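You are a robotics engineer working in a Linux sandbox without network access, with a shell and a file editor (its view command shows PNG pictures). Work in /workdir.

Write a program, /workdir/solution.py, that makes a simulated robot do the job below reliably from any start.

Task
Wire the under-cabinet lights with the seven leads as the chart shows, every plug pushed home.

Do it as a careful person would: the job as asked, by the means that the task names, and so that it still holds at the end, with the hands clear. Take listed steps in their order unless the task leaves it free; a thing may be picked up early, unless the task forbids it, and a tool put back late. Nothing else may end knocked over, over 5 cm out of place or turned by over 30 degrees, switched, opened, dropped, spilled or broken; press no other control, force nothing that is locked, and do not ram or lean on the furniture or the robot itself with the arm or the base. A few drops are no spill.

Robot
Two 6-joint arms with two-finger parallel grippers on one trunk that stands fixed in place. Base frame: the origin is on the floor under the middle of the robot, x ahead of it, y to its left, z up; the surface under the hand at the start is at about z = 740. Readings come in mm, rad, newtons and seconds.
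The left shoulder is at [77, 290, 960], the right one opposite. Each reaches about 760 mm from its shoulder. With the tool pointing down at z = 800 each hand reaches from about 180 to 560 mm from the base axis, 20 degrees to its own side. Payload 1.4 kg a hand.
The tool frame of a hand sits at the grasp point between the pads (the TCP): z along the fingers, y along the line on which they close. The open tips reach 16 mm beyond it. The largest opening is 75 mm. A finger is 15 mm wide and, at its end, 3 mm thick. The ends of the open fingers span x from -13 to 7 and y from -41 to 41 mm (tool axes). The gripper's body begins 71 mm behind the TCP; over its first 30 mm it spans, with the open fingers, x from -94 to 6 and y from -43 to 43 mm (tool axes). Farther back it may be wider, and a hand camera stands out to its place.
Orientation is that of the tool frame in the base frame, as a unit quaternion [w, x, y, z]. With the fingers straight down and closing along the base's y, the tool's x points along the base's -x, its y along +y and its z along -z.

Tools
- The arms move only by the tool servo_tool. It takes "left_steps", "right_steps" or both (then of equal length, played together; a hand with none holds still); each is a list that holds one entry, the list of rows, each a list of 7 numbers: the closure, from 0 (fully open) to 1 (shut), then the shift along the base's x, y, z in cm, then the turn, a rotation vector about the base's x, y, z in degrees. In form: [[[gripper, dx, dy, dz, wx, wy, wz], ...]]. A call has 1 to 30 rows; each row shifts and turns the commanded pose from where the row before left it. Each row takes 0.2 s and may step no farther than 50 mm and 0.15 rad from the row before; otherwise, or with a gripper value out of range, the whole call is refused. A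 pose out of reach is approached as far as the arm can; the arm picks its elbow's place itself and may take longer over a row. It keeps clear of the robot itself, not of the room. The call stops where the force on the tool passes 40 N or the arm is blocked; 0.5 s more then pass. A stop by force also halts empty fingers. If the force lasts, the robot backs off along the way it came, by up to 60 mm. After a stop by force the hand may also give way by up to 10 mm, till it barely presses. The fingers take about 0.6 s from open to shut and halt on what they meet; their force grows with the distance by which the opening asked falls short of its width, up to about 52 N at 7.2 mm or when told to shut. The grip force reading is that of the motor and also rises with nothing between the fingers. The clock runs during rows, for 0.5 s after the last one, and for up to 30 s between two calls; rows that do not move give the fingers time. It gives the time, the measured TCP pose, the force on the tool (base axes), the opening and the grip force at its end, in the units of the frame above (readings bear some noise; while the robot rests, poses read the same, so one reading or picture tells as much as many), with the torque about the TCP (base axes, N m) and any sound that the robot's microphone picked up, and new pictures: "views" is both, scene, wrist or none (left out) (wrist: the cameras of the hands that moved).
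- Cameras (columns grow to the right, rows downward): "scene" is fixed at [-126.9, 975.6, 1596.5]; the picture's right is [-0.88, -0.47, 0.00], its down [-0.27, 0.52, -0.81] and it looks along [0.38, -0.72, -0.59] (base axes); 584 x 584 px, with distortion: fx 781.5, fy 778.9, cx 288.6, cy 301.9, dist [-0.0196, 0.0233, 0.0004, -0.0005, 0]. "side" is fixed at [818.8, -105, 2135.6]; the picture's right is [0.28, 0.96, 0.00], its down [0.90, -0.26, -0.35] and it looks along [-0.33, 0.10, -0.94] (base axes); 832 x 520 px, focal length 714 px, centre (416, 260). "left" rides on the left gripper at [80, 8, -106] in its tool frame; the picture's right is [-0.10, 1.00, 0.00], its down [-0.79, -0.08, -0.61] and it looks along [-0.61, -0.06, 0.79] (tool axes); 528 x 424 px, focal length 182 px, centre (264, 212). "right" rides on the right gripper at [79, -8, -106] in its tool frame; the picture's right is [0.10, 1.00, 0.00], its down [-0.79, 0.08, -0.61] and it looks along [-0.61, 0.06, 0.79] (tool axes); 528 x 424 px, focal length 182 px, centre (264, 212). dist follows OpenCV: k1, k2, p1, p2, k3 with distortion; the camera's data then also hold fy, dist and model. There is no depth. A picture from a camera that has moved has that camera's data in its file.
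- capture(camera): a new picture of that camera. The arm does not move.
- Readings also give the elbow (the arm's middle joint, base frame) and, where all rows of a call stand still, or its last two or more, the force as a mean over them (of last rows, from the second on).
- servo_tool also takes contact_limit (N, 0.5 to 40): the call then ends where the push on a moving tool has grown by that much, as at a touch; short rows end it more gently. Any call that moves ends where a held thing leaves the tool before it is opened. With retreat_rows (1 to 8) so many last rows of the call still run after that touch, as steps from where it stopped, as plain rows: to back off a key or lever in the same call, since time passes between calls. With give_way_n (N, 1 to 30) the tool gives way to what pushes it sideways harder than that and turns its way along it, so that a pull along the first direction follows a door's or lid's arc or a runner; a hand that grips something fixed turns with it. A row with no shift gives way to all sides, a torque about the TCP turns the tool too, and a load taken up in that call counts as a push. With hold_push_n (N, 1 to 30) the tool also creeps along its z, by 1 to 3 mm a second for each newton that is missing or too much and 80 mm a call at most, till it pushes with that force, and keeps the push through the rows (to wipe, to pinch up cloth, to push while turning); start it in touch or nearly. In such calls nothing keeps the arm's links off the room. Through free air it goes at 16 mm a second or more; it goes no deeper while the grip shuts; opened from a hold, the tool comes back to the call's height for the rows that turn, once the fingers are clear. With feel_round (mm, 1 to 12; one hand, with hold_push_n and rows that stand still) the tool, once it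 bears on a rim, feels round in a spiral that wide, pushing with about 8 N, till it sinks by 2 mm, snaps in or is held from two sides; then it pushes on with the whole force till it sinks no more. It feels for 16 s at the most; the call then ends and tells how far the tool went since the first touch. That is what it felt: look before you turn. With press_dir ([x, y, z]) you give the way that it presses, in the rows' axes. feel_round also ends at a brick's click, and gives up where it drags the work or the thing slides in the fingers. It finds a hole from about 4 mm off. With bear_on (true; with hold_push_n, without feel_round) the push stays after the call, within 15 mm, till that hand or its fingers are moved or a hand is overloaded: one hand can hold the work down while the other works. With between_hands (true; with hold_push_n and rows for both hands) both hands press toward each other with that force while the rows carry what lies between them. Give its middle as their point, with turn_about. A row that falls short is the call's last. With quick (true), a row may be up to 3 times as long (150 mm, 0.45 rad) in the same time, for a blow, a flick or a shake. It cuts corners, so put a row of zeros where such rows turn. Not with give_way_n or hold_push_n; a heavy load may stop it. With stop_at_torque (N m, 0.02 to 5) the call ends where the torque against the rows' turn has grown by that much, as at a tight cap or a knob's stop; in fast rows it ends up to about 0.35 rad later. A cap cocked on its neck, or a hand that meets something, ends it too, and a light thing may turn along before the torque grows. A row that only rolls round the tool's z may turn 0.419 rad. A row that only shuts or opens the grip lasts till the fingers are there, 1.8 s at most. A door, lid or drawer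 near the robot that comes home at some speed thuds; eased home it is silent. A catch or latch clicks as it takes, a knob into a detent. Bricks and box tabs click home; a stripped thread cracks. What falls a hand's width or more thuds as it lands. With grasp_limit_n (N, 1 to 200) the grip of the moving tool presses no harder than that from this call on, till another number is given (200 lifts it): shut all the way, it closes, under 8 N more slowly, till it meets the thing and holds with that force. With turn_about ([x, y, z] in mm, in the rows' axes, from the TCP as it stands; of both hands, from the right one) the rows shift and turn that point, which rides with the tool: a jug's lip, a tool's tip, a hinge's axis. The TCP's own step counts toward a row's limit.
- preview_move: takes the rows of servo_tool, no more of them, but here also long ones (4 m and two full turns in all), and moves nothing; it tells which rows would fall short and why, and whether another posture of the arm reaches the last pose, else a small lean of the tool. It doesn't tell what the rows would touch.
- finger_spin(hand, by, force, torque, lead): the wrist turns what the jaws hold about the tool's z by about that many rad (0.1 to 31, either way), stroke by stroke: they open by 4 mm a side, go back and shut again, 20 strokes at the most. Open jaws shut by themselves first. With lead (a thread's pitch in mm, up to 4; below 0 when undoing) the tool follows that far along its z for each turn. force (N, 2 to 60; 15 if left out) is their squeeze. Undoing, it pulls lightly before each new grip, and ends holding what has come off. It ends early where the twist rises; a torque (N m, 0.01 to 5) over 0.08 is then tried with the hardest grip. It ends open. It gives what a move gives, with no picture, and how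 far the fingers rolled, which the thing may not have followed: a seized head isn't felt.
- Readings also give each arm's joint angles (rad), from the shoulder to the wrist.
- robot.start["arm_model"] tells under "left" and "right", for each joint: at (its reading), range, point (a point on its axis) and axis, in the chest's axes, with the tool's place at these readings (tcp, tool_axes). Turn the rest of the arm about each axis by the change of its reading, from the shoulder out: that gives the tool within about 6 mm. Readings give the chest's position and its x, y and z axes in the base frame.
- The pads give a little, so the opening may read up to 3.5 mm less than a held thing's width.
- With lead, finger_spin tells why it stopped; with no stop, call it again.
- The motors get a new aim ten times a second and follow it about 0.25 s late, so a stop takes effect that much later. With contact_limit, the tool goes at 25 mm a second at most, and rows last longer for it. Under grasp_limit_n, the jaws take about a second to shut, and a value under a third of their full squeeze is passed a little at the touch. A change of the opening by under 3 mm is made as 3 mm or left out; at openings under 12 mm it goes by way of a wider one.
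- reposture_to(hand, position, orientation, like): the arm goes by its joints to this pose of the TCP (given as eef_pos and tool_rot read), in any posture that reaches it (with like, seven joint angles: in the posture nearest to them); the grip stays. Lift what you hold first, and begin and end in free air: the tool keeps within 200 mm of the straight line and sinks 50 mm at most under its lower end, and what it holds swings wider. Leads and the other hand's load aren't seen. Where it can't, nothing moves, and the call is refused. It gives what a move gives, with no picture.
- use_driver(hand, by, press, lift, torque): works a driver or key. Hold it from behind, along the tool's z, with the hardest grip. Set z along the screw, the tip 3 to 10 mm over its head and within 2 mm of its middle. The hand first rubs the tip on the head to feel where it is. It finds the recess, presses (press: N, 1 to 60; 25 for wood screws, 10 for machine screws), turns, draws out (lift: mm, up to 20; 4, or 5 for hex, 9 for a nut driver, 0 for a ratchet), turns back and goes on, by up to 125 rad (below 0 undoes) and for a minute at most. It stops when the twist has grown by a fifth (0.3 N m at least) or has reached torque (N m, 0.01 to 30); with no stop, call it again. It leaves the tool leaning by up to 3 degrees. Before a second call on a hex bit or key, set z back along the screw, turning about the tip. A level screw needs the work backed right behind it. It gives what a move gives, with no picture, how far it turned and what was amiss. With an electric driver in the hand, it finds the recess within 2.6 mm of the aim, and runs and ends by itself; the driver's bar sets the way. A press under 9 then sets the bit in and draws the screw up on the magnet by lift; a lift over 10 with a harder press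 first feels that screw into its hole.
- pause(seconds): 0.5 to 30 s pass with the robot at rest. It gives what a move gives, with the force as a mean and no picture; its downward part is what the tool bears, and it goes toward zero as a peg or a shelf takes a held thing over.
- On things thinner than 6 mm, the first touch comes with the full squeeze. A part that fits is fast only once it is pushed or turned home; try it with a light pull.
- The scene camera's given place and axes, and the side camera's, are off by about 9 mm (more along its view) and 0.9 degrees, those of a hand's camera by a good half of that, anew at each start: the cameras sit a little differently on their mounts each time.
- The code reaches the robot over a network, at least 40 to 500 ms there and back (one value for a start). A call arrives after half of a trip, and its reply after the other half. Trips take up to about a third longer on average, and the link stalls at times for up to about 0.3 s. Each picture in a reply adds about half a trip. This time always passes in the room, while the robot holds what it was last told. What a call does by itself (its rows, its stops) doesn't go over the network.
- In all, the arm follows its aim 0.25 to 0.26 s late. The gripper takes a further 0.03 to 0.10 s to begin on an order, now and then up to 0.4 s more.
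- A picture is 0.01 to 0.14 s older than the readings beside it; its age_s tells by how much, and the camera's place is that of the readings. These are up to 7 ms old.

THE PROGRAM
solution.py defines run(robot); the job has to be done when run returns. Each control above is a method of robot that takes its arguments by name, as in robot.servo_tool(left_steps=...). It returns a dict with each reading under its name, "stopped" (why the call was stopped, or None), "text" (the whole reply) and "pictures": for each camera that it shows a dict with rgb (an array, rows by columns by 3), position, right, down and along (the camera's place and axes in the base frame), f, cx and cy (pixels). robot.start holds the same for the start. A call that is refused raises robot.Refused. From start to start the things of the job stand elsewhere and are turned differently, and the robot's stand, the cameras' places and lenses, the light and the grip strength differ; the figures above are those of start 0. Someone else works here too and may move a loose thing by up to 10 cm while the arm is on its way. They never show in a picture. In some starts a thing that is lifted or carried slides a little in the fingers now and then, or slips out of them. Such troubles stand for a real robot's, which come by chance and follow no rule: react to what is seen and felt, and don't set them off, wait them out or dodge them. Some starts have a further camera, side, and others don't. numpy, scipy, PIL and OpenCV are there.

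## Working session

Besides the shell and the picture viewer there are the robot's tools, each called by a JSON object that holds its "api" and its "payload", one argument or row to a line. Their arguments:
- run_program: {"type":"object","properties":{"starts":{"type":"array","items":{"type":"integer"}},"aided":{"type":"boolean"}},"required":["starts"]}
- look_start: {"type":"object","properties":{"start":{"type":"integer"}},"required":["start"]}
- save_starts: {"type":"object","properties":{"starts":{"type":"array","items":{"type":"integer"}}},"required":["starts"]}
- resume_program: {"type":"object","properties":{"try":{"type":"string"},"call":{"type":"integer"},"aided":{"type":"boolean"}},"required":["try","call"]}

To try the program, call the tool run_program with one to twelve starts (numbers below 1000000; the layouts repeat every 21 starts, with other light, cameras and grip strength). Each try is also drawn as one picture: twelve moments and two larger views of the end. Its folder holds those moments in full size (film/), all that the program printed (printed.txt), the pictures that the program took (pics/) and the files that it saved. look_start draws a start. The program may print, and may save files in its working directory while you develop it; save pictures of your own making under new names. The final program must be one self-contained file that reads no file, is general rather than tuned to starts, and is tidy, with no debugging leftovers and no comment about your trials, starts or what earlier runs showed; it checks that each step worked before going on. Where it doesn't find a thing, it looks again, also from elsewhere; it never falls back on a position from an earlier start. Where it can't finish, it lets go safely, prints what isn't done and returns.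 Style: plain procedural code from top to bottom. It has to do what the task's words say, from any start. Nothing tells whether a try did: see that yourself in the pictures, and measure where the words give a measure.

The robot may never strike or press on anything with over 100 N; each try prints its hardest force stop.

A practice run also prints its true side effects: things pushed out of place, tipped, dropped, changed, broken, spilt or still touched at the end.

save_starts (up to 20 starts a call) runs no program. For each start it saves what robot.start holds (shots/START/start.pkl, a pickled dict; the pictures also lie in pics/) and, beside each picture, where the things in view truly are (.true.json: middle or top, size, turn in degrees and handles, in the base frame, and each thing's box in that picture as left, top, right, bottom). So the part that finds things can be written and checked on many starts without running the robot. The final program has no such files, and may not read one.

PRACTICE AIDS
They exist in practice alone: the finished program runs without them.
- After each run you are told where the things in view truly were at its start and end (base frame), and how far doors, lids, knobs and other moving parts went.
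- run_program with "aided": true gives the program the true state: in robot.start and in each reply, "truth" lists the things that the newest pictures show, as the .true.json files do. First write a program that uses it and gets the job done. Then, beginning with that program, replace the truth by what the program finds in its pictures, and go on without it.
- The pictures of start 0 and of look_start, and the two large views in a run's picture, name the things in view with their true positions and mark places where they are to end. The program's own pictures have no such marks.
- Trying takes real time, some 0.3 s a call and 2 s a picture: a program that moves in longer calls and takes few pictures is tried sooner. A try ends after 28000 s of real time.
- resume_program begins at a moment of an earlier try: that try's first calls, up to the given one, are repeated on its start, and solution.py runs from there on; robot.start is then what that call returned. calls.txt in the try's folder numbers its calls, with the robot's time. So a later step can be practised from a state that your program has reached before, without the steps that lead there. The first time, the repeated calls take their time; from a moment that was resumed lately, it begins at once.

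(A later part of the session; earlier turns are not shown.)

```bash
cd /workdir; cat src/a_core.py src/b_batten.py
```

```text
"""Wires the under-cabinet lights as the chart shows.

All places are in the batten's frame, in mm: x = 0 on the faces that bear the sockets,
y = 0 at the middle of the hub, z = 0 on the table. Poses are 4 x 4 matrices.
"""
import cv2
import numpy as np
from scipy.spatial.transform import Rotation

HANDS = ("left", "right")
SIDE = {"left": 1.0, "right": -1.0}
ARM = {}

# The units on the batten: middle (y), half width, colour.
UNITS = [(354.9, 38.3, "light"), (258.0, 38.3, "light"), (152.1, 53.7, "driver"), (0.0, 83.0, "hub"),
         (-147.0, 33.4, "switch"), (-251.0, 38.3, "light"), (-347.8, 38.3, "light"), (-444.6, 38.3, "light")]
SOCKETS = {"1 IN": 374.9, "1 OUT": 334.9, "2 IN": 278.0, "2 OUT": 238.0, "driver DC": 152.1,
           "hub A": 60.0, "hub DC": 20.0, "hub SWITCH": -20.0, "hub B": -60.0, "touch switch": -147.0,
           "3 IN": -231.0, "3 OUT": -271.0, "4 IN": -327.8, "4 OUT": -367.8, "5 IN": -424.6, "5 OUT": -464.6}
SOCKET_Z = 41.0
# The chart: a lead's colour, its socket on the left and its socket on the right.
JOINS = [("white", "1 IN", "2 OUT"), ("white", "2 IN", "hub A"), ("black", "driver DC", "hub DC"),
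         ("blue", "hub SWITCH", "touch switch"), ("white", "hub B", "3 IN"), ("white", "3 OUT", "4 IN"),
         ("white", "4 OUT", "5 IN")]
TINT = {"light": (200, 198, 192), "hub": (135, 137, 140), "driver": (58, 56, 54), "switch": (50, 100, 175),
        "batten": (115, 85, 55), "table": (205, 190, 160), "label": (230, 230, 230),
        "steel": (160, 158, 150), "lens": (225, 222, 200)}
FOCAL = 181.8
CENTRE = np.array([263.5, 211.5])
CORNER = np.array([527, 423])


# ---------------------------------------------------------------- poses

def pose(place=(0, 0, 0), axes=None):
    matrix = np.eye(4)
    matrix[:3, 3] = place
    if axes is not None:
        matrix[:3, :3] = axes
    return matrix


def spin(vector):
    return cv2.Rodrigues(np.asarray(vector, float))[0]


def spin_of(axes):
    return Rotation.from_matrix(axes).as_rotvec()


def heading_axes(yaw, pitch=0.0, roll=0.0):
    """Axes whose x is turned by yaw and raised by pitch (degrees)."""
    return Rotation.from_euler("ZYX", [yaw, -pitch, roll], degrees=True).as_matrix()


def hand_pose(place, yaw, tilt):
    """Fingertips at this place, pointing down and leaning forward by tilt."""
    return pose(place, heading_axes(yaw, tilt) @ np.diag([-1.0, 1.0, -1.0]))


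def inverse(matrix):
    return pose(-matrix[:3, 3] @ matrix[:3, :3], matrix[:3, :3].T)


def carry_points(matrix, points):
    return np.asarray(points, float) @ matrix[:3, :3].T + matrix[:3, 3]


def nudged(matrix, step):
    """The pose shifted by step[:3] and turned by step[3:] about its own origin."""
    return pose(matrix[:3, 3] + step[:3], spin(step[3:]) @ matrix[:3, :3])


def offset(target, matrix):
    """The step that nudges a pose on to the target."""
    return np.r_[target[:3, 3] - matrix[:3, 3], spin_of(target[:3, :3] @ matrix[:3, :3].T)]


def yaw_of(vector):
    return np.degrees(np.arctan2(vector[1], vector[0]))


def wrap(degrees):
    return (degrees + 180.0) % 360.0 - 180.0


def unit(vectors):
    return vectors / (np.linalg.norm(vectors, axis=-1, keepdims=True) + 1e-9)


def cross_matrix(v):
    return np.array([[0, -v[2], v[1]], [v[2], 0, -v[0]], [-v[1], v[0], 0]])


# ---------------------------------------------------------------- the arms

JOINTS = [0, 1, 3, 4, 5, 6]
# What sets a true camera pose apart from the read one: the place of the arm's base (6), the camera's
# seat (6), the joints' zeros (6), their sag under load (4) and the play of the first joint (1).
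ERROR_MEAN = np.r_[-510, 0, -742, 0, -0.015, 0, np.zeros(12), np.radians([0.05, 0.03, 0.33, 0.85, -0.1])]
ERROR_SPREAD = np.r_[200, 200, 10, 0.008, 0.012, 0.02, [5] * 3, [0.007] * 3,
                     np.radians([0.7, 0.7, 0.7, 2, 2, 4]), np.radians([0.04, 0.06, 0.15, 0.4, 0.05])]
UNMODELLED = np.diag([0.7 ** 2] * 3 + [0.0025 ** 2] * 3)


def chain(hand, angles):
    """Joint axes, points on them and the tool's pose in the base frame."""
    model = ARM[hand]["model"]
    frame, axes, points = pose(ARM[hand]["chest"]), [], []
    for joint, angle in zip(JOINTS, angles):
        axis, point = unit(np.array(model["axis"][joint])), np.array(model["point"][joint])
        axes.append(frame[:3, :3] @ axis)
        points.append(carry_points(frame, point))
        turn = spin(axis * (angle - model["at"][joint]))
        frame = frame @ pose(point - turn @ point, turn)
    tool = pose(model["tcp"], Rotation.from_matrix(np.transpose(model["tool_axes"])).as_matrix())
    return np.array(axes), np.array(points), frame @ tool


def joints_for(hand, tool, angles=None):
    """Joint angles for a pose in the base frame, and whether they reach it with some room to spare."""
    limits = np.array(ARM[hand]["model"]["range"])[JOINTS]
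    low, high = limits[:, 0] + 0.04, limits[:, 1] - 0.04
    low[2] = 0.55
    if angles is None:
        angles = [-SIDE[hand] * np.arctan2(tool[1, 3] - 300 * SIDE[hand], tool[0, 3] - 60), 0.6, 1.6, 0.6, 1.57, 0]
    angles = np.array(angles, float)
    scale = np.array([1, 1, 1, 200, 200, 200.0])
    for _ in range(25):
        axes, points, now = chain(hand, angles)
        miss = offset(tool, now) * scale
        if np.linalg.norm(miss) < 0.05:
            return angles, True
        slope = np.c_[np.cross(axes, now[:3, 3] - points), axes].T * scale[:, None]
        step = np.linalg.solve(slope.T @ slope + 4 * np.eye(6), slope.T @ miss)
        angles = np.clip(angles + step / max(1.0, 2 * np.abs(step).max()), low, high)
    return angles, False


def posture(hand, angles, tool, swing):
    """All that the error model needs to know of a posture."""
    axes, points, _ = chain(hand, angles)
    masses = [(1, 0.9, (points[1] + points[2]) / 2), (2, 1.0, (points[2] + points[3]) / 2),
              (3, 0.45, (points[3] + points[4]) / 2), (4, 0.4, points[5]), (5, 0.6, points[5] + 50 * tool[:3, 2])]
    bend = np.c_[np.eye(6), np.zeros((6, 5))]
    for joint in range(1, 5):
        lever = sum(mass * (place - points[joint]) for link, mass, place in masses if link >= joint) / 1000
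        bend[joint, 5 + joint] = 9.81 * (axes[joint][1] * lever[0] - axes[joint][0] * lever[1])
    bend[0, 10] = swing
    return {"axes": axes, "points": points, "bend": bend, "tool": tool}


def true_camera(hand, state):
    """The camera's pose in the batten's frame, and its slope with respect to the arm's errors."""
    errors = ARM[hand]["errors"]
    base = nudged(np.eye(4), errors[:6])
    frame = base
    for axis, point, angle in zip(state["axes"], state["points"], state["bend"] @ errors[12:]):
        turn = spin(axis * angle)
        frame = frame @ pose(point - turn @ point, turn)
    camera = frame @ state["tool"] @ ARM[hand]["mount"] @ nudged(np.eye(4), errors[6:12])
    axes, points = state["axes"] @ base[:3, :3].T, carry_points(base, state["points"])
    slope = np.zeros((6, len(errors)))
    slope[:, :6] = np.eye(6)
    slope[:3, 3:6] = -cross_matrix(camera[:3, 3] - base[:3, 3])
    slope[:3, 6:9] = slope[3:, 9:12] = camera[:3, :3]
    slope[:, 12:] = np.c_[np.cross(axes, camera[:3, 3] - points), axes].T @ state["bend"]
    return camera, slope


def calibrate(hand):
    """Fits the arm's errors to all sightings of the batten so far."""
    arm = ARM[hand]
    for _ in range(2 if len(arm["sightings"]) > 6 else 4):
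        weight = np.diag(ERROR_SPREAD ** -2.0)
        pull = weight @ (ERROR_MEAN - arm["errors"])
        for state, seen, spread in arm["sightings"][:8] + arm["sightings"][8:][-50:]:
            camera, slope = true_camera(hand, state)
            miss, trust = offset(seen, camera), np.linalg.inv(spread + UNMODELLED)
            if len(arm["sightings"]) > 8:
                trust = trust / (1 + miss @ trust @ miss / 40)
            weight += slope.T @ trust @ slope
            pull += slope.T @ trust @ miss
        arm["doubt"] = np.linalg.inv(weight)
        arm["errors"] = arm["errors"] + arm["doubt"] @ pull


def camera_at(hand, state):
    """The modelled camera pose, set right by the latest sighting if that was near by."""
    camera = true_camera(hand, state)[0]
    near, rest = ARM[hand]["rest"]
    apart = offset(camera, near) / [90, 90, 90, 0.4, 0.4, 0.4]
    return camera @ nudged(np.eye(4), rest * np.exp(-apart @ apart))


def tips(hand):
    """Where the fingertips truly are."""
    return camera_at(hand, ARM[hand]["state"]) @ ARM[hand]["tips"]


def reading_for(hand, target):
    """The tool pose that is read when the fingertips are at the target, its joint angles, and if it's in reach."""
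    arm = ARM[hand]
    base = nudged(np.eye(4), arm["errors"][:6])
    tool, angles = inverse(base) @ target @ inverse(arm["mount"] @ arm["tips"]), None
    for _ in range(3):
        angles, within = joints_for(hand, tool, angles)
        swing = np.sign(angles[0] - arm["angles"][0]) if abs(angles[0] - arm["angles"][0]) > 0.006 else arm["swing"]
        tool = tool @ inverse(camera_at(hand, posture(hand, angles, tool, swing)) @ arm["tips"]) @ target
    return tool, angles, within


def take_readings(reply):
    for hand in HANDS:
        arm = ARM[hand]
        w, x, y, z = reply[hand + "_tool_rot"]
        arm["tool"] = pose(reply[hand + "_eef_pos"], Rotation.from_quat([x, y, z, w]).as_matrix())
        angles = np.array(reply[hand + "_joint angles"])[JOINTS]
        if abs(angles[0] - arm.get("angles", angles)[0]) > 0.005:
            arm["swing"] = np.sign(angles[0] - arm["angles"][0])
        arm["angles"] = angles
        arm["state"] = posture(hand, angles, arm["tool"], arm["swing"])
        arm["gap"] = reply[hand + "_finger_gap"]
        arm["force"] = np.array(reply[hand + "_contact_force"])


def set_up_arms(start):
    for hand in HANDS:
        ARM[hand] = {"model": start["arm_model"][hand], "chest": np.array(start["chest position"]), "swing": 0.0,
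                     "errors": ERROR_MEAN.copy(), "doubt": np.diag(ERROR_SPREAD ** 2), "sightings": [],
                     "rest": (np.eye(4), np.zeros(6)), "closure": 0.0}
    take_readings(start)
    for hand in HANDS:
        arm, picture = ARM[hand], start["pictures"][hand]
        axes = Rotation.from_matrix(np.transpose([picture["right"], picture["down"], picture["along"]])).as_matrix()
        arm["mount"] = inverse(arm["tool"]) @ pose(picture["position"], axes)
        arm["tips"] = inverse(arm["mount"]) @ pose([7.4, 0, 13.5])
        arm["aim"] = arm["tool"]


# ---------------------------------------------------------------- pictures

def project(camera, points):
    local = (np.asarray(points, float) - camera[:3, 3]) @ camera[:3, :3]
    return FOCAL * local[..., :2] / np.maximum(local[..., 2:], 1.0) + CENTRE


def rays(camera, pixels):
    flat = (np.asarray(pixels, float) - CENTRE) / FOCAL
    return np.concatenate([flat, np.ones_like(flat[..., :1])], -1) @ camera[:3, :3].T


def on_level(camera, pixels, height):
    ray = rays(camera, pixels)
    return camera[:3, 3] + ray * (height - camera[2, 3]) / np.minimum(ray[..., 2:], -1e-3)


def sample(image, pixels, how=cv2.INTER_LINEAR):
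    shape = pixels.shape[:-1]
    if pixels.size == 0:
        return np.zeros(shape + image.shape[2:], image.dtype)
    grid = np.asarray(pixels, np.float32).reshape(-1, shape[-1], 2)
    values = cv2.remap(image, grid[..., 0], grid[..., 1], how, borderMode=cv2.BORDER_REPLICATE)
    return values.reshape(shape + image.shape[2:])


def blur(image, sigma):
    return cv2.GaussianBlur(np.asarray(image, np.float32), (0, 0), sigma)


def peaks(profiles):
    """Place (in samples) and height of the highest peak of each row; no height where it is at an end."""
    index, row = 1 + np.argmax(profiles[:, 1:-1], 1), np.arange(len(profiles))
    before, top, after = profiles[row, index - 1], profiles[row, index], profiles[row, index + 1]
    shift = 0.5 * (before - after) / np.minimum(before - 2 * top + after, -1e-9)
    return index + np.clip(shift, -0.5, 0.5), np.where((top >= before) & (top >= after), top, 0.0)


def pixel_slope(camera, points, normals):
    """How far points move along image normals for each mm that they move in space."""
    local = (points - camera[:3, 3]) @ camera[:3, :3]
    slope = np.c_[normals, -np.sum(normals * local[:, :2], 1) / local[:, 2]] * FOCAL / local[:, 2:]
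    return slope @ camera[:3, :3].T


def clear_of_gripper(hand, gap):
    """The pixels that the hand's own gripper doesn't cover."""
    arm = ARM[hand]
    camera = inverse(arm["tips"])
    covered = np.zeros(CORNER[::-1] + 1, np.uint8)
    shapes = [[(x, y, z) for x in (-98, -6) for y in (-48, 48) for z in (-75, -112)]]
    for side in (1, -1):
        shapes.append([(x, side * (gap / 2 + y), z) for x, y, z in
                       [(0, 0, 0), (-6, 0, 0), (0, 3, 0), (-90, 0, -82), (0, 0, -82), (0, 21, -60), (0, 24, -80),
                        (0, 22, -100), (-90, 17, -82)]])
    for shape in shapes:
        cv2.fillConvexPoly(covered, cv2.convexHull(np.rint(project(camera, shape)).astype(np.int32)), 1)
    covered[330:, 170:360] = 1
    margin = 5 if "fingers" in arm else 21
    covered = cv2.dilate(covered, np.ones((margin, margin), np.uint8))
    covered[:2] = covered[-2:] = covered[:, :2] = covered[:, -2:] = 1
    return 1 - covered


def in_sight(view, pixels):
    return sample(view["clear"], pixels, cv2.INTER_NEAREST) > 0


def measure_fingertips(hand, views):
    """Finds where the fingertips lie before the camera, from pictures with the hand open."""
    arm = ARM[hand]
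    grey = np.quantile([view["image"].mean(2) for view in views], 0.7, axis=0).astype(np.float32)
    found = []
    for side in (1, -1):
        guess = project(inverse(arm["tips"]), [0, side * 39, 0])
        across, down = np.meshgrid(np.arange(-30, 30, 0.1), np.arange(-22, 36, 0.1))
        patch = sample(grey, guess + np.stack([across, down], -1))
        dark = patch < (np.quantile(patch[-100:], 0.2) + np.median(patch[:120])) / 2
        _, labels, stats, _ = cv2.connectedComponentsWithStats(dark.astype(np.uint8))
        finger = labels == 1 + np.argmax(stats[1:, cv2.CC_STAT_AREA])
        row = np.argmax(finger.sum(1) >= 28)
        found.append(guess + [np.mean(across[row + 15][finger[row + 15]]), down[row, 0]])
    ray = unit(rays(np.eye(4), found))
    apart = arm["tips"][:3, 1] * (views[0]["gap"] + FINGER_END)
    depth = np.linalg.lstsq(np.c_[ray[0], -ray[1]], apart, rcond=None)[0]
    middle = depth @ ray / 2
    if np.linalg.norm(middle - arm["tips"][:3, 3]) > 22:
        return False
    arm["tips"] = pose(middle, arm["tips"][:3, :3])
    arm["fingers"] = found
    return True


FINGER_END = 2.5


# ---------------------------------------------------------------- the batten

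def batten_edges():
    """Points on the batten's clear edges: place, run, outward way, step in colour, whether only an outline."""
    edges = []

    def line(first, last, count, outward, inside, outside, outline=False):
        first, last = np.array(first, float), np.array(last, float)
        for part in (np.arange(count) + 0.5) / count:
            edges.append((first + (last - first) * part, unit(last - first), outward,
                          unit(np.subtract(TINT[outside], TINT[inside])), outline))

    for y, half, kind in UNITS:
        if kind in ("light", "switch"):
            line((0, y - half + 5, 23.5), (0, y + half - 5, 23.5), 4, (0, 0, -1), kind, "batten")
            x, radius, z = (52.9, 26.4, 63.1) if kind == "light" else (53.2, 19.6, 63.8)
            for angle in np.radians(np.arange(0, 360, 30) if kind == "light" else np.arange(-90, 91, 30)):
                outward = np.array([np.cos(angle), np.sin(angle), 0])
                middle, run = np.array([x, y, z]) + radius * outward, np.cross([0, 0, 1], outward)
                line(middle - run, middle + run, 1, outward, *(("lens", "steel") if kind == "light" else ("steel", kind)))
        else:
            wide = 38.1 if kind == "driver" else 72.8
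            for x, way in ((34.9, -1), (75.9, 1)):
                line((x, y - wide + 3, 61.4), (x, y + wide - 3, 61.4), 8, (way, 0, 0), "label", kind)
            for way in (1, -1):
                line((38, y + way * wide, 61.4), (73, y + way * wide, 61.4), 3, (0, way, 0), "label", kind)
        for way in (1, -1) if kind != "driver" else ():
            line((6, y + way * half, 61), (60, y + way * half, 61), 4, (0, way, 0), kind, "batten", True)
            line((0, y + way * half, 26.5), (0, y + way * half, 53), 3, (0, way, 0), kind, "batten", True)
    line((2.7, -528, 0), (2.7, 419, 0), 60, (0, 0, -1), "batten", "table")
    for y, way in ((419.0, 1), (-528.7, -1)):
        line((2.7, y, 3), (2.7, y, 23), 3, (0, way, 0), "batten", "table", True)
    return [np.array(column) for column in zip(*edges)]


EDGES = batten_edges()
SOCKET_PLACES = np.array([(0.0, y, SOCKET_Z) for y in SOCKETS.values()])
TAKEN = {}


def behind_units(eye, points):
    low = np.array([(1.5, y - half + 1.5, 23.5) for y, half, _ in UNITS])
    high = np.array([(92, y + half - 1.5, 59.5) for y, half, _ in UNITS])
    way = (eye - points + 1e-6)[:, None]
    first, last = (low - points[:, None]) / way, (high - points[:, None]) / way
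    return (np.maximum(np.minimum(first, last).max(2), 0) < np.maximum(first, last).min(2)).any(1)


def find_socket(view, camera, name, reach):
    """The pixel at the middle of an empty socket, looked for within reach (mm); None if it doesn't show."""
    place = np.array([0, SOCKETS[name], SOCKET_Z])
    steps = np.arange(-22, 23) * 0.5
    across, up = np.meshgrid(steps, steps, indexing="ij")
    pixels = project(camera, place + np.stack([0 * up, across, up], -1))
    if not in_sight(view, pixels[12:33:10, 12:33:10]).all():
        return None
    patch = sample(view["image"], pixels, cv2.INTER_CUBIC)
    grey, size, least = patch.mean(2), 4.0, 4.0
    if name == "driver DC":
        radius = np.hypot(across, up)[10:35, 10:35]
        ring = np.exp(-((radius - 3.7) / 1.0) ** 2) - 0.45 * np.exp(-((radius - 3.7) / 2.2) ** 2)
        ring -= ring.mean()
        response, least = cv2.filter2D(grey, -1, ring / np.abs(ring).sum()), 0.6
    else:
        if name == "touch switch":
            grey, size = patch[..., 2] - 0.5 * patch[..., 0], 3.0
        elif name == "hub SWITCH":
            size, least = 2.6, 2.5
        response = blur(grey, 1.6 * size) - blur(grey, size)
    i, j = np.unravel_index(np.argmax(np.where(np.hypot(across, up) <= reach, response, -1e9)), response.shape)
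    if response[i, j] < max(least, response[i - 1:i + 2, j - 1:j + 2].max()):
        return None
    shift = peaks(np.array([response[i - 1:i + 2, j], response[i, j - 1:j + 2]]))[0] - 1
    return project(camera, place + [0, steps[i] + 0.5 * shift[0], steps[j] + 0.5 * shift[1]])


def match_batten(view, camera, reach, with_sockets):
    """Model points, image normals, where along these the picture has them, and their weights."""
    points, run, outward, colour, outline = EDGES
    eye = camera[:3, 3]
    pixels = project(camera, points)
    normals = unit((project(camera, points + run) - pixels) @ [[0, 1], [-1, 0]])
    out = np.sum((project(camera, points + outward) - pixels) * normals, 1)
    normals *= np.sign(out)[:, None]
    keep = in_sight(view, pixels) & (np.abs(out) > 0.12) & ((points - eye) @ camera[:3, 2] > 40)
    keep &= ~(outline & (np.sum((eye - points) * outward, 1) > -5)) & ~behind_units(eye, points)
    points, pixels, normals, colour = points[keep], pixels[keep], normals[keep], colour[keep]
    steps = np.arange(-reach - 1, reach + 1.01, 0.5)
    grid = pixels[:, None, None] + steps[:, None] * normals[:, None, None] \
        + np.array([-1.3, 0, 1.3])[:, None, None] * (normals @ [[0, 1], [-1, 0]])[:, None, None]
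    profiles = np.einsum("nasc,nc->ns", sample(view["image"], grid, cv2.INTER_CUBIC), colour) / 3
    index, height = peaks(profiles[:, 2:] - profiles[:, :-2])
    found = np.sum(normals * pixels, 1) + steps[1] + 0.5 * index
    rows = [np.c_[points, normals, found, np.ones(len(found))][height > 7]]
    for name, place in zip(SOCKETS, SOCKET_PLACES) if with_sockets else ():
        distance = np.linalg.norm(eye - place)
        if name not in TAKEN and distance < 330 and -eye[0] > 0.45 * distance:
            pixel = find_socket(view, camera, name, np.clip(reach * distance / FOCAL, 2.5, 5))
            if pixel is not None:
                rows.append([[*place, 1, 0, pixel[0], 5.0], [*place, 0, 1, pixel[1], 5.0]])
    rows = np.vstack(rows)
    return rows[:, :3], rows[:, 3:5], rows[:, 5], rows[:, 6], int(keep.sum())


def track_batten(view, guess, spread, reaches, camera=None):
    """The camera pose that best fits the batten's picture and the guess; how firmly, and how much of it matched."""
    camera = guess if camera is None else camera
    trust = np.linalg.inv(spread)
    for reach in reaches:
        points, normals, found, weights, tried = match_batten(view, camera, reach, reach <= 3)
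        for scale in (0.7 * reach, 0.4 * reach, 0.25 * reach):
            miss = found - np.sum(project(camera, points) * normals, 1)
            slope = pixel_slope(camera, points, normals)
            slope = np.c_[-slope, np.cross(slope, points - camera[:3, 3])]
            weight = weights / (1 + (miss / scale) ** 2) ** 2 / max(0.4, 0.5 * scale) ** 2
            firmness = slope.T * weight @ slope
            camera = nudged(camera, np.linalg.solve(firmness + trust, slope.T * weight @ miss + trust @ offset(guess, camera)))
    return camera, firmness, int(np.sum(np.abs(miss) < 0.6)), tried


def new_view(hand, picture):
    arm = ARM[hand]
    return {"hand": hand, "image": blur(picture["rgb"], 0.6), "gap": arm["gap"], "state": arm["state"],
            "clear": clear_of_gripper(hand, arm["gap"]), "camera": true_camera(hand, arm["state"])[0]}


def note_sighting(view, camera, firmness):
    arm = ARM[view["hand"]]
    arm["sightings"].append((view["state"], camera, np.linalg.inv(firmness + np.diag([1e-4] * 3 + [10.0] * 3))))
    calibrate(view["hand"])


def place_view(view):
    """Sets a picture's camera pose by the batten in it, and learns from that."""
    arm = ARM[view["hand"]]
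    guess, slope = true_camera(view["hand"], view["state"])
    spread = slope @ arm["doubt"] @ slope.T + UNMODELLED
    reaches = (9, 6, 4, 3, 2, 2) if len(arm["sightings"]) < 5 else (3, 2, 2)
    camera, firmness, matched, tried = track_batten(view, guess, spread, reaches)
    view["matched"] = (matched, tried)
    view["placed"] = matched >= max(25, 0.4 * tried)
    if view["placed"]:
        note_sighting(view, camera, firmness)
        rest = inverse(true_camera(view["hand"], view["state"])[0]) @ camera
        arm["rest"] = (camera, offset(rest, np.eye(4)))
    view["camera"] = camera_at(view["hand"], view["state"])


def first_sighting(view):
    """Finds the batten with nothing known of its place, starting from the blue touch switch."""
    arm = ARM[view["hand"]]
    image = view["image"]
    blue = (image[..., 2] > 1.35 * image[..., 0] + 8) & (image[..., 2] > 1.15 * image[..., 1])
    blue = cv2.morphologyEx(blue.astype(np.uint8), cv2.MORPH_CLOSE, np.ones((5, 5), np.uint8))
    _, _, stats, middles = cv2.connectedComponentsWithStats(cv2.erode(blue, np.ones((5, 5), np.uint8)))
    chance, best = np.random.default_rng(0), (0, 0, None, None)
    for blob in 1 + np.argsort(-stats[1:, cv2.CC_STAT_AREA])[:3]:
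        guess, slope = true_camera(view["hand"], view["state"])
        spread = slope @ arm["doubt"] @ slope.T + UNMODELLED
        for _ in range(25):
            start = nudged(guess, np.r_[0, 0, 0, chance.normal(0, 0.035, 3)])
            start[:2, 3] += [30, UNITS[4][0]] - on_level(start, middles[blob], 52)[:2] + chance.normal(0, 7, 2)
            camera, firmness, matched, tried = track_batten(view, guess, spread, (12, 9, 6, 4, 3, 2), start)
            if matched > best[0]:
                best = (matched, tried, camera, firmness)
        view["matched"] = best[:2]
        if best[0] >= max(70, 0.6 * best[1]):
            note_sighting(view, *best[2:])
            return True
    return False
```

```bash
cd /workdir; cat src/c_motion.py src/d_leads.py
```

```text
# ---------------------------------------------------------------- moving and looking

CLEAR_HEIGHT = 75.0


def play(robot, paths, pace=40.0, rest=0, pictures=False, **options):
    """Runs the hands along their lists of base-frame poses, all in one call if it holds them."""
    rows = {}
    for hand, path in paths.items():
        arm, rows[hand] = ARM[hand], []
        for aim in path:
            step = offset(aim, arm["aim"])
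            count = int(np.ceil(max(np.linalg.norm(step[:3]) / pace, np.linalg.norm(step[3:]) / 0.13, 0.1)))
            rows[hand] += [[arm["closure"], *step[:3] / count / 10, *np.degrees(step[3:]) / count]] * count
            arm["aim"] = aim
    length = max(map(len, rows.values())) + rest
    for hand in rows:
        rows[hand] += [[ARM[hand]["closure"], 0, 0, 0, 0, 0, 0]] * (length - len(rows[hand]))
    for first in range(0, length, 30):
        steps = {hand + "_steps": [np.array(rows[hand][first:first + 30], float).tolist()] for hand in rows}
        if pictures and first + 30 >= length:
            steps["views"] = "wrist"
        reply = robot.servo_tool(**steps, **options)
        take_readings(reply)
        if reply["stopped"]:
            for hand in rows:
                ARM[hand]["aim"] = ARM[hand]["tool"]
            break
    return reply


def move(robot, hand, *targets, **options):
    """Moves the fingertips through these poses."""
    return play(robot, {hand: [reading_for(hand, target)[0] for target in targets]}, **options)


def settle(robot, hand, target, within=0.6, tries=5):
    """Steers out what the joints' friction leaves of a move; gives the distance that remains."""
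    arm = ARM[hand]
    for _ in range(tries):
        miss = offset(reading_for(hand, target)[0], arm["tool"])
        if np.linalg.norm(miss[:3]) < within and np.linalg.norm(miss[3:]) < 0.012:
            break
        play(robot, {hand: [nudged(arm["aim"], miss)]})
    return np.linalg.norm(offset(target, tips(hand))[:3])


def set_gap(hand, gap):
    ARM[hand]["closure"] = float(np.clip(1 - gap / 75.0, 0, 1))


def view_from(robot, hand, reply=None):
    if reply is None or hand not in (reply.get("pictures") or {}):
        reply = robot.capture(camera=hand)
    return new_view(hand, reply["pictures"][hand])


def look(robot, hand, reply=None):
    view = view_from(robot, hand, reply)
    place_view(view)
    return view


def from_base(hand, place):
    return carry_points(nudged(np.eye(4), ARM[hand]["errors"][:6]), place)


def shifted(matrix, x=0.0, y=0.0, z=0.0):
    return pose([x, y, z]) @ matrix


def yaw_and_tilt(hand, target):
    """The yaw of a fingertip pose, counted without a jump within the wrist's range, and its tilt."""
    straight = yaw_of(target[:3, 3] - from_base(hand, [60, 300 * SIDE[hand], 0]))
    yaw = straight + wrap(yaw_of(target[:3, 1]) - 90 - straight)
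    return yaw, np.degrees(np.arctan2(target[:3, 2] @ heading_axes(yaw)[:, 0], -target[2, 2]))


def route(hand, target, height=CLEAR_HEIGHT):
    """Fingertip poses that lead up, across and down to the target."""
    now = tips(hand)
    first, last = (np.r_[matrix[:3, 3], yaw_and_tilt(hand, matrix)] for matrix in (now, target))
    if np.linalg.norm((last - first)[[0, 1, 3]]) < 25:
        return [target]
    first[2], last[2] = max(first[2], height), max(last[2], height)
    count = int(np.ceil(max(np.linalg.norm((last - first)[:3]) / 160, abs(last[3] - first[3]) / 45)))
    path = [hand_pose(stage[:3], *stage[3:]) for stage in np.linspace(first, last, count + 1)]
    return path[int(now[2, 3] > height - 10):len(path) - int(target[2, 3] >= height)] + [target]


def travel(robot, targets, height=CLEAR_HEIGHT, **options):
    """Takes each of these hands to its target, over what lies on the table."""
    return play(robot, {hand: [reading_for(hand, stage)[0] for stage in route(hand, target, height)]
                        for hand, target in targets.items()}, **options)


def parking(hand):
    return hand_pose([*from_base(hand, [330, 430 * SIDE[hand], 0])[:2], 150], 0, 0)


def reachable(hand, target):
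    """Whether the hand gets to this pose and to just above it, clear of the batten."""
    if np.linalg.norm(target[:2, 3] - from_base(hand, [60, 300 * SIDE[hand], 0])[:2]) > 650:
        return False
    camera = (target @ inverse(ARM[hand]["tips"]))[:3, 3]
    gripper = carry_points(target, [(x, y * side, z) for side in (1, -1) for x, y, z in
                                    [(0, 16, 0), (-22, 22, -22), (0, 22, -22), (-100, 45, -80), (0, 45, -80)]])
    if (camera[0] > -70 and camera[2] < 95) or camera[2] < 42 or np.any((gripper[:, 0] > -3) & (gripper[:, 2] < 64)):
        return False
    return reading_for(hand, target)[2] and reading_for(hand, shifted(target, z=35))[2]


# ---------------------------------------------------------------- the leads, as seen from several places

COLOURS = ("white", "blue", "black")
TABLE_EDGE = -300.0
CELL = 1.5
GRID_ORIGIN = np.array([-375.0, -630.0])
GRID_SHAPE = (252, 770)
LEVELS = np.array([2.0, 6, 10, 14, 18, 23, 28, 33, 38, 43, 50, 58, 67])
PIXELS = np.stack(np.meshgrid(np.arange(CORNER[0] + 1.0), np.arange(CORNER[1] + 1.0)), -1)


def ramp(values, low, high):
    return np.clip((values - low) / (high - low), 0, 1)


def grown(values, size):
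    return cv2.dilate(values, cv2.getStructuringElement(cv2.MORPH_ELLIPSE, (size, size)))


def above_surroundings(values, usable, span):
    """How far values lie above the median of the usable pixels round them."""
    weight = usable[::2, ::2].astype(np.float32)
    values = values - np.median(values[usable] if usable.any() else values)
    small = values[::2, ::2]
    trend = blur(np.clip(small, -span / 3, span / 3) * weight, 8) / (blur(weight, 8) + 1e-3)
    coded = np.clip(128 + 127 / span * np.where(weight > 0, small, trend), 0, 255).astype(np.uint8)
    level = (blur(cv2.medianBlur(coded, 25), 1.5) - 127.5) * span / 127
    return values - cv2.resize(level, values.shape[::-1])


def colour_maps(view):
    """For each pixel with the table or the floor behind it: how much it looks like a white, blue and black lead."""
    if "maps" not in view:
        ground = on_level(view["camera"], PIXELS, 0.0)
        near = (view["clear"] > 0) & (np.linalg.norm(ground - view["camera"][:3, 3], axis=2) < 700)
        table = near & (ground[..., 0] > TABLE_EDGE + 2.5) & (ground[..., 0] < -1)
        floor = near & (ground[..., 0] < TABLE_EDGE - 2.5)
        logs = np.log(view["image"] + 4)
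        cool, bright = logs[..., 2] - 0.5 * logs[..., 0] - 0.5 * logs[..., 1], logs.mean(2)
        ridge = cv2.morphologyEx(bright, cv2.MORPH_TOPHAT, np.ones((7, 7), np.uint8))
        pale = ramp(ridge, 0.12, 0.3) * ramp(bright, 4.8, 5.05)
        cool, bright = above_surroundings(cool, table, 0.4), above_surroundings(bright, table, 1.0)
        blue = ramp(cool - 0.15 * floor, 0.3, 0.55)
        black = np.maximum(ramp(-bright, 0.5, 0.8), ramp(-bright, 0.15, 0.35) * ramp(cool, 0.03, 0.08))
        black = np.where(floor, 0.2, black * (1 - grown(blue, 5)))
        other = np.maximum(grown(blue, 7), grown(black * table, 3))
        white = np.where(floor, pale, ramp(cool, 0.025, 0.11)) * (1 - other)
        view["maps"] = np.dstack([white + 0.3 * other, blue + 0.3 * black, black + 0.3 * blue]).astype(np.float32)
        view["usable"] = table | floor
    return view["maps"]


def cells_of(points):
    """Places on the table as pixels of the grid."""
    return ((np.asarray(points)[..., :2] - GRID_ORIGIN) / CELL)[..., ::-1]


def lead_volume(views):
    """For each level, cell and colour: how well the views agree on a lead there."""
    total = np.zeros((len(LEVELS), *GRID_SHAPE, 4), np.float32)
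    lens = np.array([[FOCAL, 0, CENTRE[0]], [0, FOCAL, CENTRE[1]], [0, 0, 1]])
    for view in views:
        camera, maps = view["camera"], colour_maps(view)
        ray = rays(camera, PIXELS)
        depth = camera[2, 3] / np.maximum(-ray[..., 2], 0.01)
        sharpness = np.minimum(1, (230 / depth) ** 2) * ramp(-unit(ray)[..., 2], 0.45, 0.8)
        weight = (sharpness * view["usable"]).astype(np.float32)
        layers = np.dstack([np.log(maps + 0.2) * weight[..., None], weight])
        first, last = np.clip((camera[1, 3] + np.array([-420, 420]) - GRID_ORIGIN[1]) / CELL, 0, GRID_SHAPE[1]).astype(int)
        for level, height in zip(total, LEVELS):
            plane = np.c_[[0, CELL, 0], [CELL, 0, 0], np.r_[GRID_ORIGIN + [0, first * CELL], height] - camera[:3, 3]]
            level[:, first:last] += cv2.warpPerspective(layers, lens @ camera[:3, :3].T @ plane, (last - first, GRID_SHAPE[0]),
                                                        flags=cv2.INTER_LINEAR | cv2.WARP_INVERSE_MAP)
    unseen = 0.15
    return np.exp((total[..., :3] + unseen * np.log(0.4)) / (total[..., 3:] + unseen)) - 0.2


# ---------------------------------------------------------------- plugs
# A plug's pose lies at the middle of its body, with x toward the pin.

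BODY = np.array([12.0, 7.0, 7.0])
CORE = np.array([(x, y, z) for x in (-1, 1) for y in (-1, 1) for z in (-1, 1)]) * (BODY - 2)
PIN_END = {"white": 22.0, "blue": 26.0, "black": 22.0}
TAIL = np.array([-24.0, 0, 0])
SEATED_X = -14.3
LYING = np.diag(np.r_[3, 3, 0.7, 0.04, 0.04, 0.15] ** 2)


def plug_candidates(volume, colour, count):
    """The places and headings that look most like a lying plug of this colour."""
    top = volume[2:4, ..., COLOURS.index(colour)].mean(0)
    low = volume[:3, ..., COLOURS.index(colour)].max(0)
    across, along = np.meshgrid(*[np.arange(-24, 25) * CELL] * 2)
    headings, scores, tails = np.arange(0, 180, 10), [], []
    for heading in np.radians(headings):
        x, y = along * np.cos(heading) + across * np.sin(heading), np.abs(across * np.cos(heading) - along * np.sin(heading))
        body = ramp(-np.abs(x), -12, -10) * ramp(-y, -6.5, -5)
        rim = ramp(-np.abs(x), -21, -19) * ramp(-y, -14, -12) * np.maximum(ramp(y, 8, 10), ramp(np.abs(x), 13, 15) * ramp(y, 4, 6))
        tail = -np.sign(x) * ramp(np.abs(x), 16, 25) * ramp(-np.abs(x), -36, -32) * ramp(-y, -3.5, -1.5)
        scores.append(cv2.filter2D(top, -1, body / body.sum() - 0.8 * rim / rim.sum()))
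        tails.append(2 * tail / np.abs(tail).sum())
    best, found = np.max(scores, 0), []
    padded = np.pad(low, 24)
    while len(found) < count and best.max() > 0.22:
        row, column = np.unravel_index(np.argmax(best), best.shape)
        turn = np.argmax([score[row, column] for score in scores])
        tail = np.sum(tails[turn] * padded[row:row + 49, column:column + 49])
        place = np.r_[GRID_ORIGIN + CELL * np.array([row, column]), BODY[2]]
        found.append({"colour": colour, "pose": pose(place, heading_axes(headings[turn] + 180 * (tail < 0))),
                      "score": best.max(), "tail": abs(tail), "socket": None})
        cv2.ellipse(best, (int(column), int(row)), (14, 8), 90 - int(headings[turn]), 0, 360, 0, -1)
    return found


def plug_outline(camera, plug, colour):
    """Points on the outline of the plug's body, and the outward image normals there."""
    corners = carry_points(plug, CORE)
    pixels = project(camera, corners)
    scale = FOCAL / max((plug[:3, 3] - camera[:3, 3]) @ camera[:3, 2], 1.0)
    hull = cv2.convexHull(pixels.astype(np.float32), returnPoints=False)[:, 0]
    points, normals = [np.zeros((0, 3))], [np.zeros((0, 2))]
    for first, last in zip(hull, np.roll(hull, 1)):
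        run = pixels[last] - pixels[first]
        count = min(int(np.linalg.norm(run) / 1.5), 14)
        normal = unit(run @ [[0, 1], [-1, 0]])
        normal *= np.sign(normal @ (pixels[first] - pixels.mean(0)))
        outward = camera[:3, :3] @ unit(np.r_[normal, -normal @ (pixels[first] - CENTRE) / FOCAL])
        parts = (np.arange(count)[:, None] + 0.5) / max(count, 1)
        points.append(corners[first] + parts * (corners[last] - corners[first]) + 2 * outward)
        normals.append(np.tile(normal, (count, 1)))
    points, normals = np.vstack(points), np.vstack(normals)
    ends = np.r_[np.arange(-32, -11, 2), np.arange(12, PIN_END[colour] + 1, 2)]
    apart = project(camera, points)[:, None] - project(camera, carry_points(plug, np.outer(ends, [1, 0, 0])))
    keep = (np.linalg.norm(apart, axis=2) > np.where((ends > -20) & (ends < 0), 3.8, 2.8) * scale + 1).all(1)
    return points[keep], normals[keep]


def match_plug(view, plug, colour, reach):
    """Outline points, their image normals, and where along these the picture has the edge; and how many were tried."""
    points, normals = plug_outline(view["camera"], plug, colour)
    pixels = project(view["camera"], points)
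    keep = in_sight(view, pixels + normals) if len(points) else np.zeros(0, bool)
    points, normals, pixels = points[keep], normals[keep], pixels[keep]
    steps = np.arange(-reach - 1, reach + 1.01, 0.5)
    colours = sample(view["image"], pixels[:, None] + steps[:, None] * normals[:, None], cv2.INTER_CUBIC)
    if colour == "white":
        profiles = np.log(np.maximum(colours, 0) + 10) @ [-0.5, -0.5, 1] / 0.012
    else:
        profiles = -colours[..., 0] / 8
    index, height = peaks(profiles[:, :-2] - profiles[:, 2:])
    found = np.sum(normals * pixels, 1) + steps[1] + 0.5 * index
    return points[height > 1], normals[height > 1], found[height > 1], len(points)


def fit_plug(views, guess, spread, colour, reaches=(3, 2, 2)):
    """The plug's pose that best fits its outline in these views and the guess, and the share that matched."""
    plug, trust = guess, np.linalg.inv(spread)
    for reach in reaches:
        matches = [(view["camera"], *match_plug(view, plug, colour, reach)) for view in views]
        for scale in (0.6 * reach, 0.35 * reach):
            weight, pull, matched = trust.copy(), trust @ offset(guess, plug), 0
            for camera, points, normals, found, _ in matches:
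                miss = found - np.sum(project(camera, points) * normals, 1)
                slope = pixel_slope(camera, points, normals)
                slope = np.c_[slope, np.cross(points - plug[:3, 3], slope)]
                weights = 1 / (1 + (miss / scale) ** 2) ** 2 / 0.6 ** 2
                weight += slope.T * weights @ slope
                pull += slope.T * weights @ miss
                matched += np.sum(np.abs(miss) < 0.8)
            before, plug = plug, nudged(plug, np.linalg.solve(weight, pull))
            matches = [(camera, carry_points(plug @ inverse(before), points), *rest) for camera, points, *rest in matches]
    return plug, matched / (3 + sum(match[-1] for match in matches))


def views_of(views, place, count=5):
    """The nearest views that show this place."""
    seen = [view for view in views if in_sight(view, project(view["camera"], place[None]))[0]]
    return sorted(seen, key=lambda view: np.linalg.norm(view["camera"][:3, 3] - place))[:count]


def find_plugs(views, volume, colour, count):
    """The loose plugs of one colour."""
    found = []
    for plug in plug_candidates(volume, colour, count + 3) if count else ():
        plug["pose"], share = fit_plug(views_of(views, plug["pose"][:3, 3]), plug["pose"], LYING, colour)
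        plug["score"] += 0.7 * share
        if plug["score"] > 0.62:
            found.append(plug)
    return sorted(found, key=lambda plug: -plug["score"])[:count]


# ---------------------------------------------------------------- cables

CABLE_LENGTH = {"white": 329.0, "blue": 346.0, "black": 346.0}
UNTRACED = 110.0
STRIDE = 6.0
BENDS = np.radians([-34, -22, -13, -6, 0, 6, 13, 22, 34])


def first_of_each(keys, most=1):
    """The indices of the first few entries for each key, in their order."""
    order = np.argsort(keys, kind="stable")
    starts = np.flatnonzero(np.r_[True, np.diff(keys[order]) != 0])
    rank = np.arange(len(keys)) - np.repeat(starts, np.diff(np.r_[starts, len(keys)]))
    return np.sort(order[rank < most])


def follow_cable(costs, whole, start, ends):
    """Follows a cable from one plug's tail, many ways at once; gives the cost and path of the best way to each end."""
    place, axis = carry_points(start, TAIL)[None, :2], start[:3, 0]
    level = np.argmin(np.abs(LEVELS - carry_points(start, TAIL)[2]))[None]
    heading, bend, cost, length = np.array([np.arctan2(-axis[1], -axis[0])]), np.zeros(1), np.zeros(1), np.zeros(1)
    trail, best = [(np.c_[place, LEVELS[level]], None)], [(np.inf, 0, 0)] * len(ends)
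    for step in range(1, int(1.1 * whole / STRIDE)):
        parent, turn, climb = (part.ravel() for part in np.meshgrid(np.arange(len(cost)), BENDS, (-1, 0, 1), indexing="ij"))
        before, level = level[parent], np.clip(level[parent] + climb, 0, len(LEVELS) - 1)
        heading = heading[parent] + turn
        stride = STRIDE * np.c_[np.cos(heading), np.sin(heading)]
        place = place[parent] + stride
        cost = cost[parent] + (turn / 0.36) ** 2 + ((turn - bend[parent]) / 0.24) ** 2 + 0.3 * np.abs(climb)
        for at, height in ((place - stride / 2, np.minimum(before, level)), (place, level)):
            cell = np.clip(np.rint((at - GRID_ORIGIN) / CELL).astype(int), 0, np.array(GRID_SHAPE) - 1)
            cost += costs[height, cell[:, 0], cell[:, 1]] / 2
        keep = np.flatnonzero(cost < cost.min() + 22)
        keep = keep[np.argsort(cost[keep])]
        spot = np.floor(place[keep] / 3) @ [1, 1000]
        keep = keep[first_of_each((spot * 40 + np.floor(heading[keep] % (2 * np.pi) / 0.2)) * 16 + level[keep])]
        keep = keep[first_of_each(np.floor(place[keep] / 9) @ [1, 1000], 14)][:500]
        length = length[parent[keep]] + np.hypot(STRIDE, 0.7 * (LEVELS[level[keep]] - LEVELS[before[keep]]))
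        place, level, heading, bend, cost = place[keep], level[keep], heading[keep], turn[keep], cost[keep]
        trail.append((np.c_[place, LEVELS[level]], parent[keep]))
        for index, end in enumerate(ends) if step * STRIDE > 0.7 * whole else ():
            along, across, up = ((trail[-1][0] - carry_points(end, TAIL)) @ end[:3, :3]).T
            askew = wrap(np.degrees(heading) - yaw_of(end[:3, 0]))
            total = cost + (np.maximum(np.abs(along) - 3, 0) ** 2 + across ** 2) / 8 + (up / 6) ** 2 + (askew / 20) ** 2
            total += np.minimum(((length - along - whole) / 9) ** 2, 40)
            if total.min() < best[index][0]:
                best[index] = (total.min(), step, np.argmin(total))
    ways = []
    for total, step, index in best:
        path = []
        for points, parents in trail[step::-1]:
            path.append(points[index])
            index = index if parents is None else parents[index]
        ways.append((total, np.array(path[::-1])))
    return ways


def cable_costs(volume, colour):
    """What it costs to lead a cable of this colour through each cell."""
    likeness = np.clip(volume[..., COLOURS.index(colour)], 0, 0.75)
    return np.log(0.85 / (0.1 + likeness)) + 0.004 * LEVELS[:, None, None].astype(np.float32)


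def best_pairs(costs, left):
    """The pairing of these ends that costs least, and its cost; one may be left over."""
    if len(left) < 2:
        return 0.0, []
    options = [best_pairs(costs, left[1:])] if len(left) % 2 else []
    for other in left[1:]:
        cost, pairs = best_pairs(costs, [end for end in left[1:] if end != other])
        options.append((cost + costs[left[0], other], [(left[0], other)] + pairs))
    return min(options)


def closeness(plug, other):
    return np.exp(-np.sum((plug["pose"][:3, 3] - other["pose"][:3, 3]) ** 2) / 25 ** 2)


def pair_up(costs, colour, plugs, earlier):
    """Sorts plugs into leads by the cables between them, leaning a little to the pairs that were seen earlier."""
    ends = [(index, plug["pose"], 0.0) for index, plug in enumerate(plugs)]
    ends += [(index, plug["pose"] @ pose(axes=heading_axes(180)), 5 + 60 * plug["tail"])
             for index, plug in enumerate(plugs) if plug["tail"] < 0.25]
    traced = {}
    for first, start, doubt in ends:
        ways = follow_cable(costs, CABLE_LENGTH[colour], start, [end[1] for end in ends])
        for (second, end, more), (cost, path) in zip(ends, ways):
            if cost + doubt + more < traced.get(frozenset((first, second)), [UNTRACED])[0]:
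                traced[frozenset((first, second))] = (cost + doubt + more, path, {first: start, second: end})
    table = np.zeros((len(plugs), len(plugs)))
    for (first, second), _ in np.ndenumerate(table):
        one, other = plugs[first], plugs[second]
        apart = np.linalg.norm(carry_points(one["pose"], TAIL) - carry_points(other["pose"], TAIL))
        table[first, second] = traced.get(frozenset((first, second)), [UNTRACED + apart / 30])[0]
        table[first, second] += 500 * (apart > CABLE_LENGTH[colour] + 10 or bool(one["socket"] and other["socket"]))
        table[first, second] -= 20 * sum(closeness(one, lead["plugs"][way]) * closeness(other, lead["plugs"][1 - way])
                                         for lead in earlier if lead["colour"] == colour for way in (0, 1))
    total, pairs = best_pairs(table, list(range(len(plugs))))
    leads = []
    for pair in pairs:
        cost, path, poses = traced.get(frozenset(pair), (UNTRACED, None, {}))
        for index in poses:
            plugs[index]["pose"] = poses[index]
        barred = table.copy()
        barred[pair] += 1000
        leads.append({"colour": colour, "plugs": [plugs[index] for index in pair], "path": path, "cost": cost,
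                      "margin": best_pairs(barred, list(range(len(plugs))))[0] - total})
    return leads


def seated_plug(socket):
    return {"colour": TAKEN[socket], "pose": pose([SEATED_X, SOCKETS[socket], SOCKET_Z]), "socket": socket, "tail": 1.0}


def read_scene(views, earlier):
    """The plugs and leads that these views show."""
    volume = lead_volume(views)
    scene = {"plugs": [], "leads": [], "complete": {}, "volume": volume}
    for colour in COLOURS:
        costs, joins = cable_costs(volume, colour), [join[1:] for join in JOINS if join[0] == colour]
        empty = sum(socket not in TAKEN for join in joins for socket in join)
        plugs = find_plugs(views, volume, colour, empty)
        scene["complete"][colour] = len(plugs) == empty
        for join in joins:
            seated = [seated_plug(socket) for socket in join if socket in TAKEN]
            if len(seated) == 2:
                cost, path = follow_cable(costs, CABLE_LENGTH[colour], seated[0]["pose"], [seated[1]["pose"]])[0]
                scene["leads"].append({"colour": colour, "plugs": seated, "path": path if cost < UNTRACED else None,
                                       "cost": cost, "margin": np.inf})
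                scene["plugs"] += seated
            else:
                plugs += seated
        scene["leads"] += pair_up(costs, colour, plugs, earlier)
        scene["plugs"] += plugs
    return scene
```

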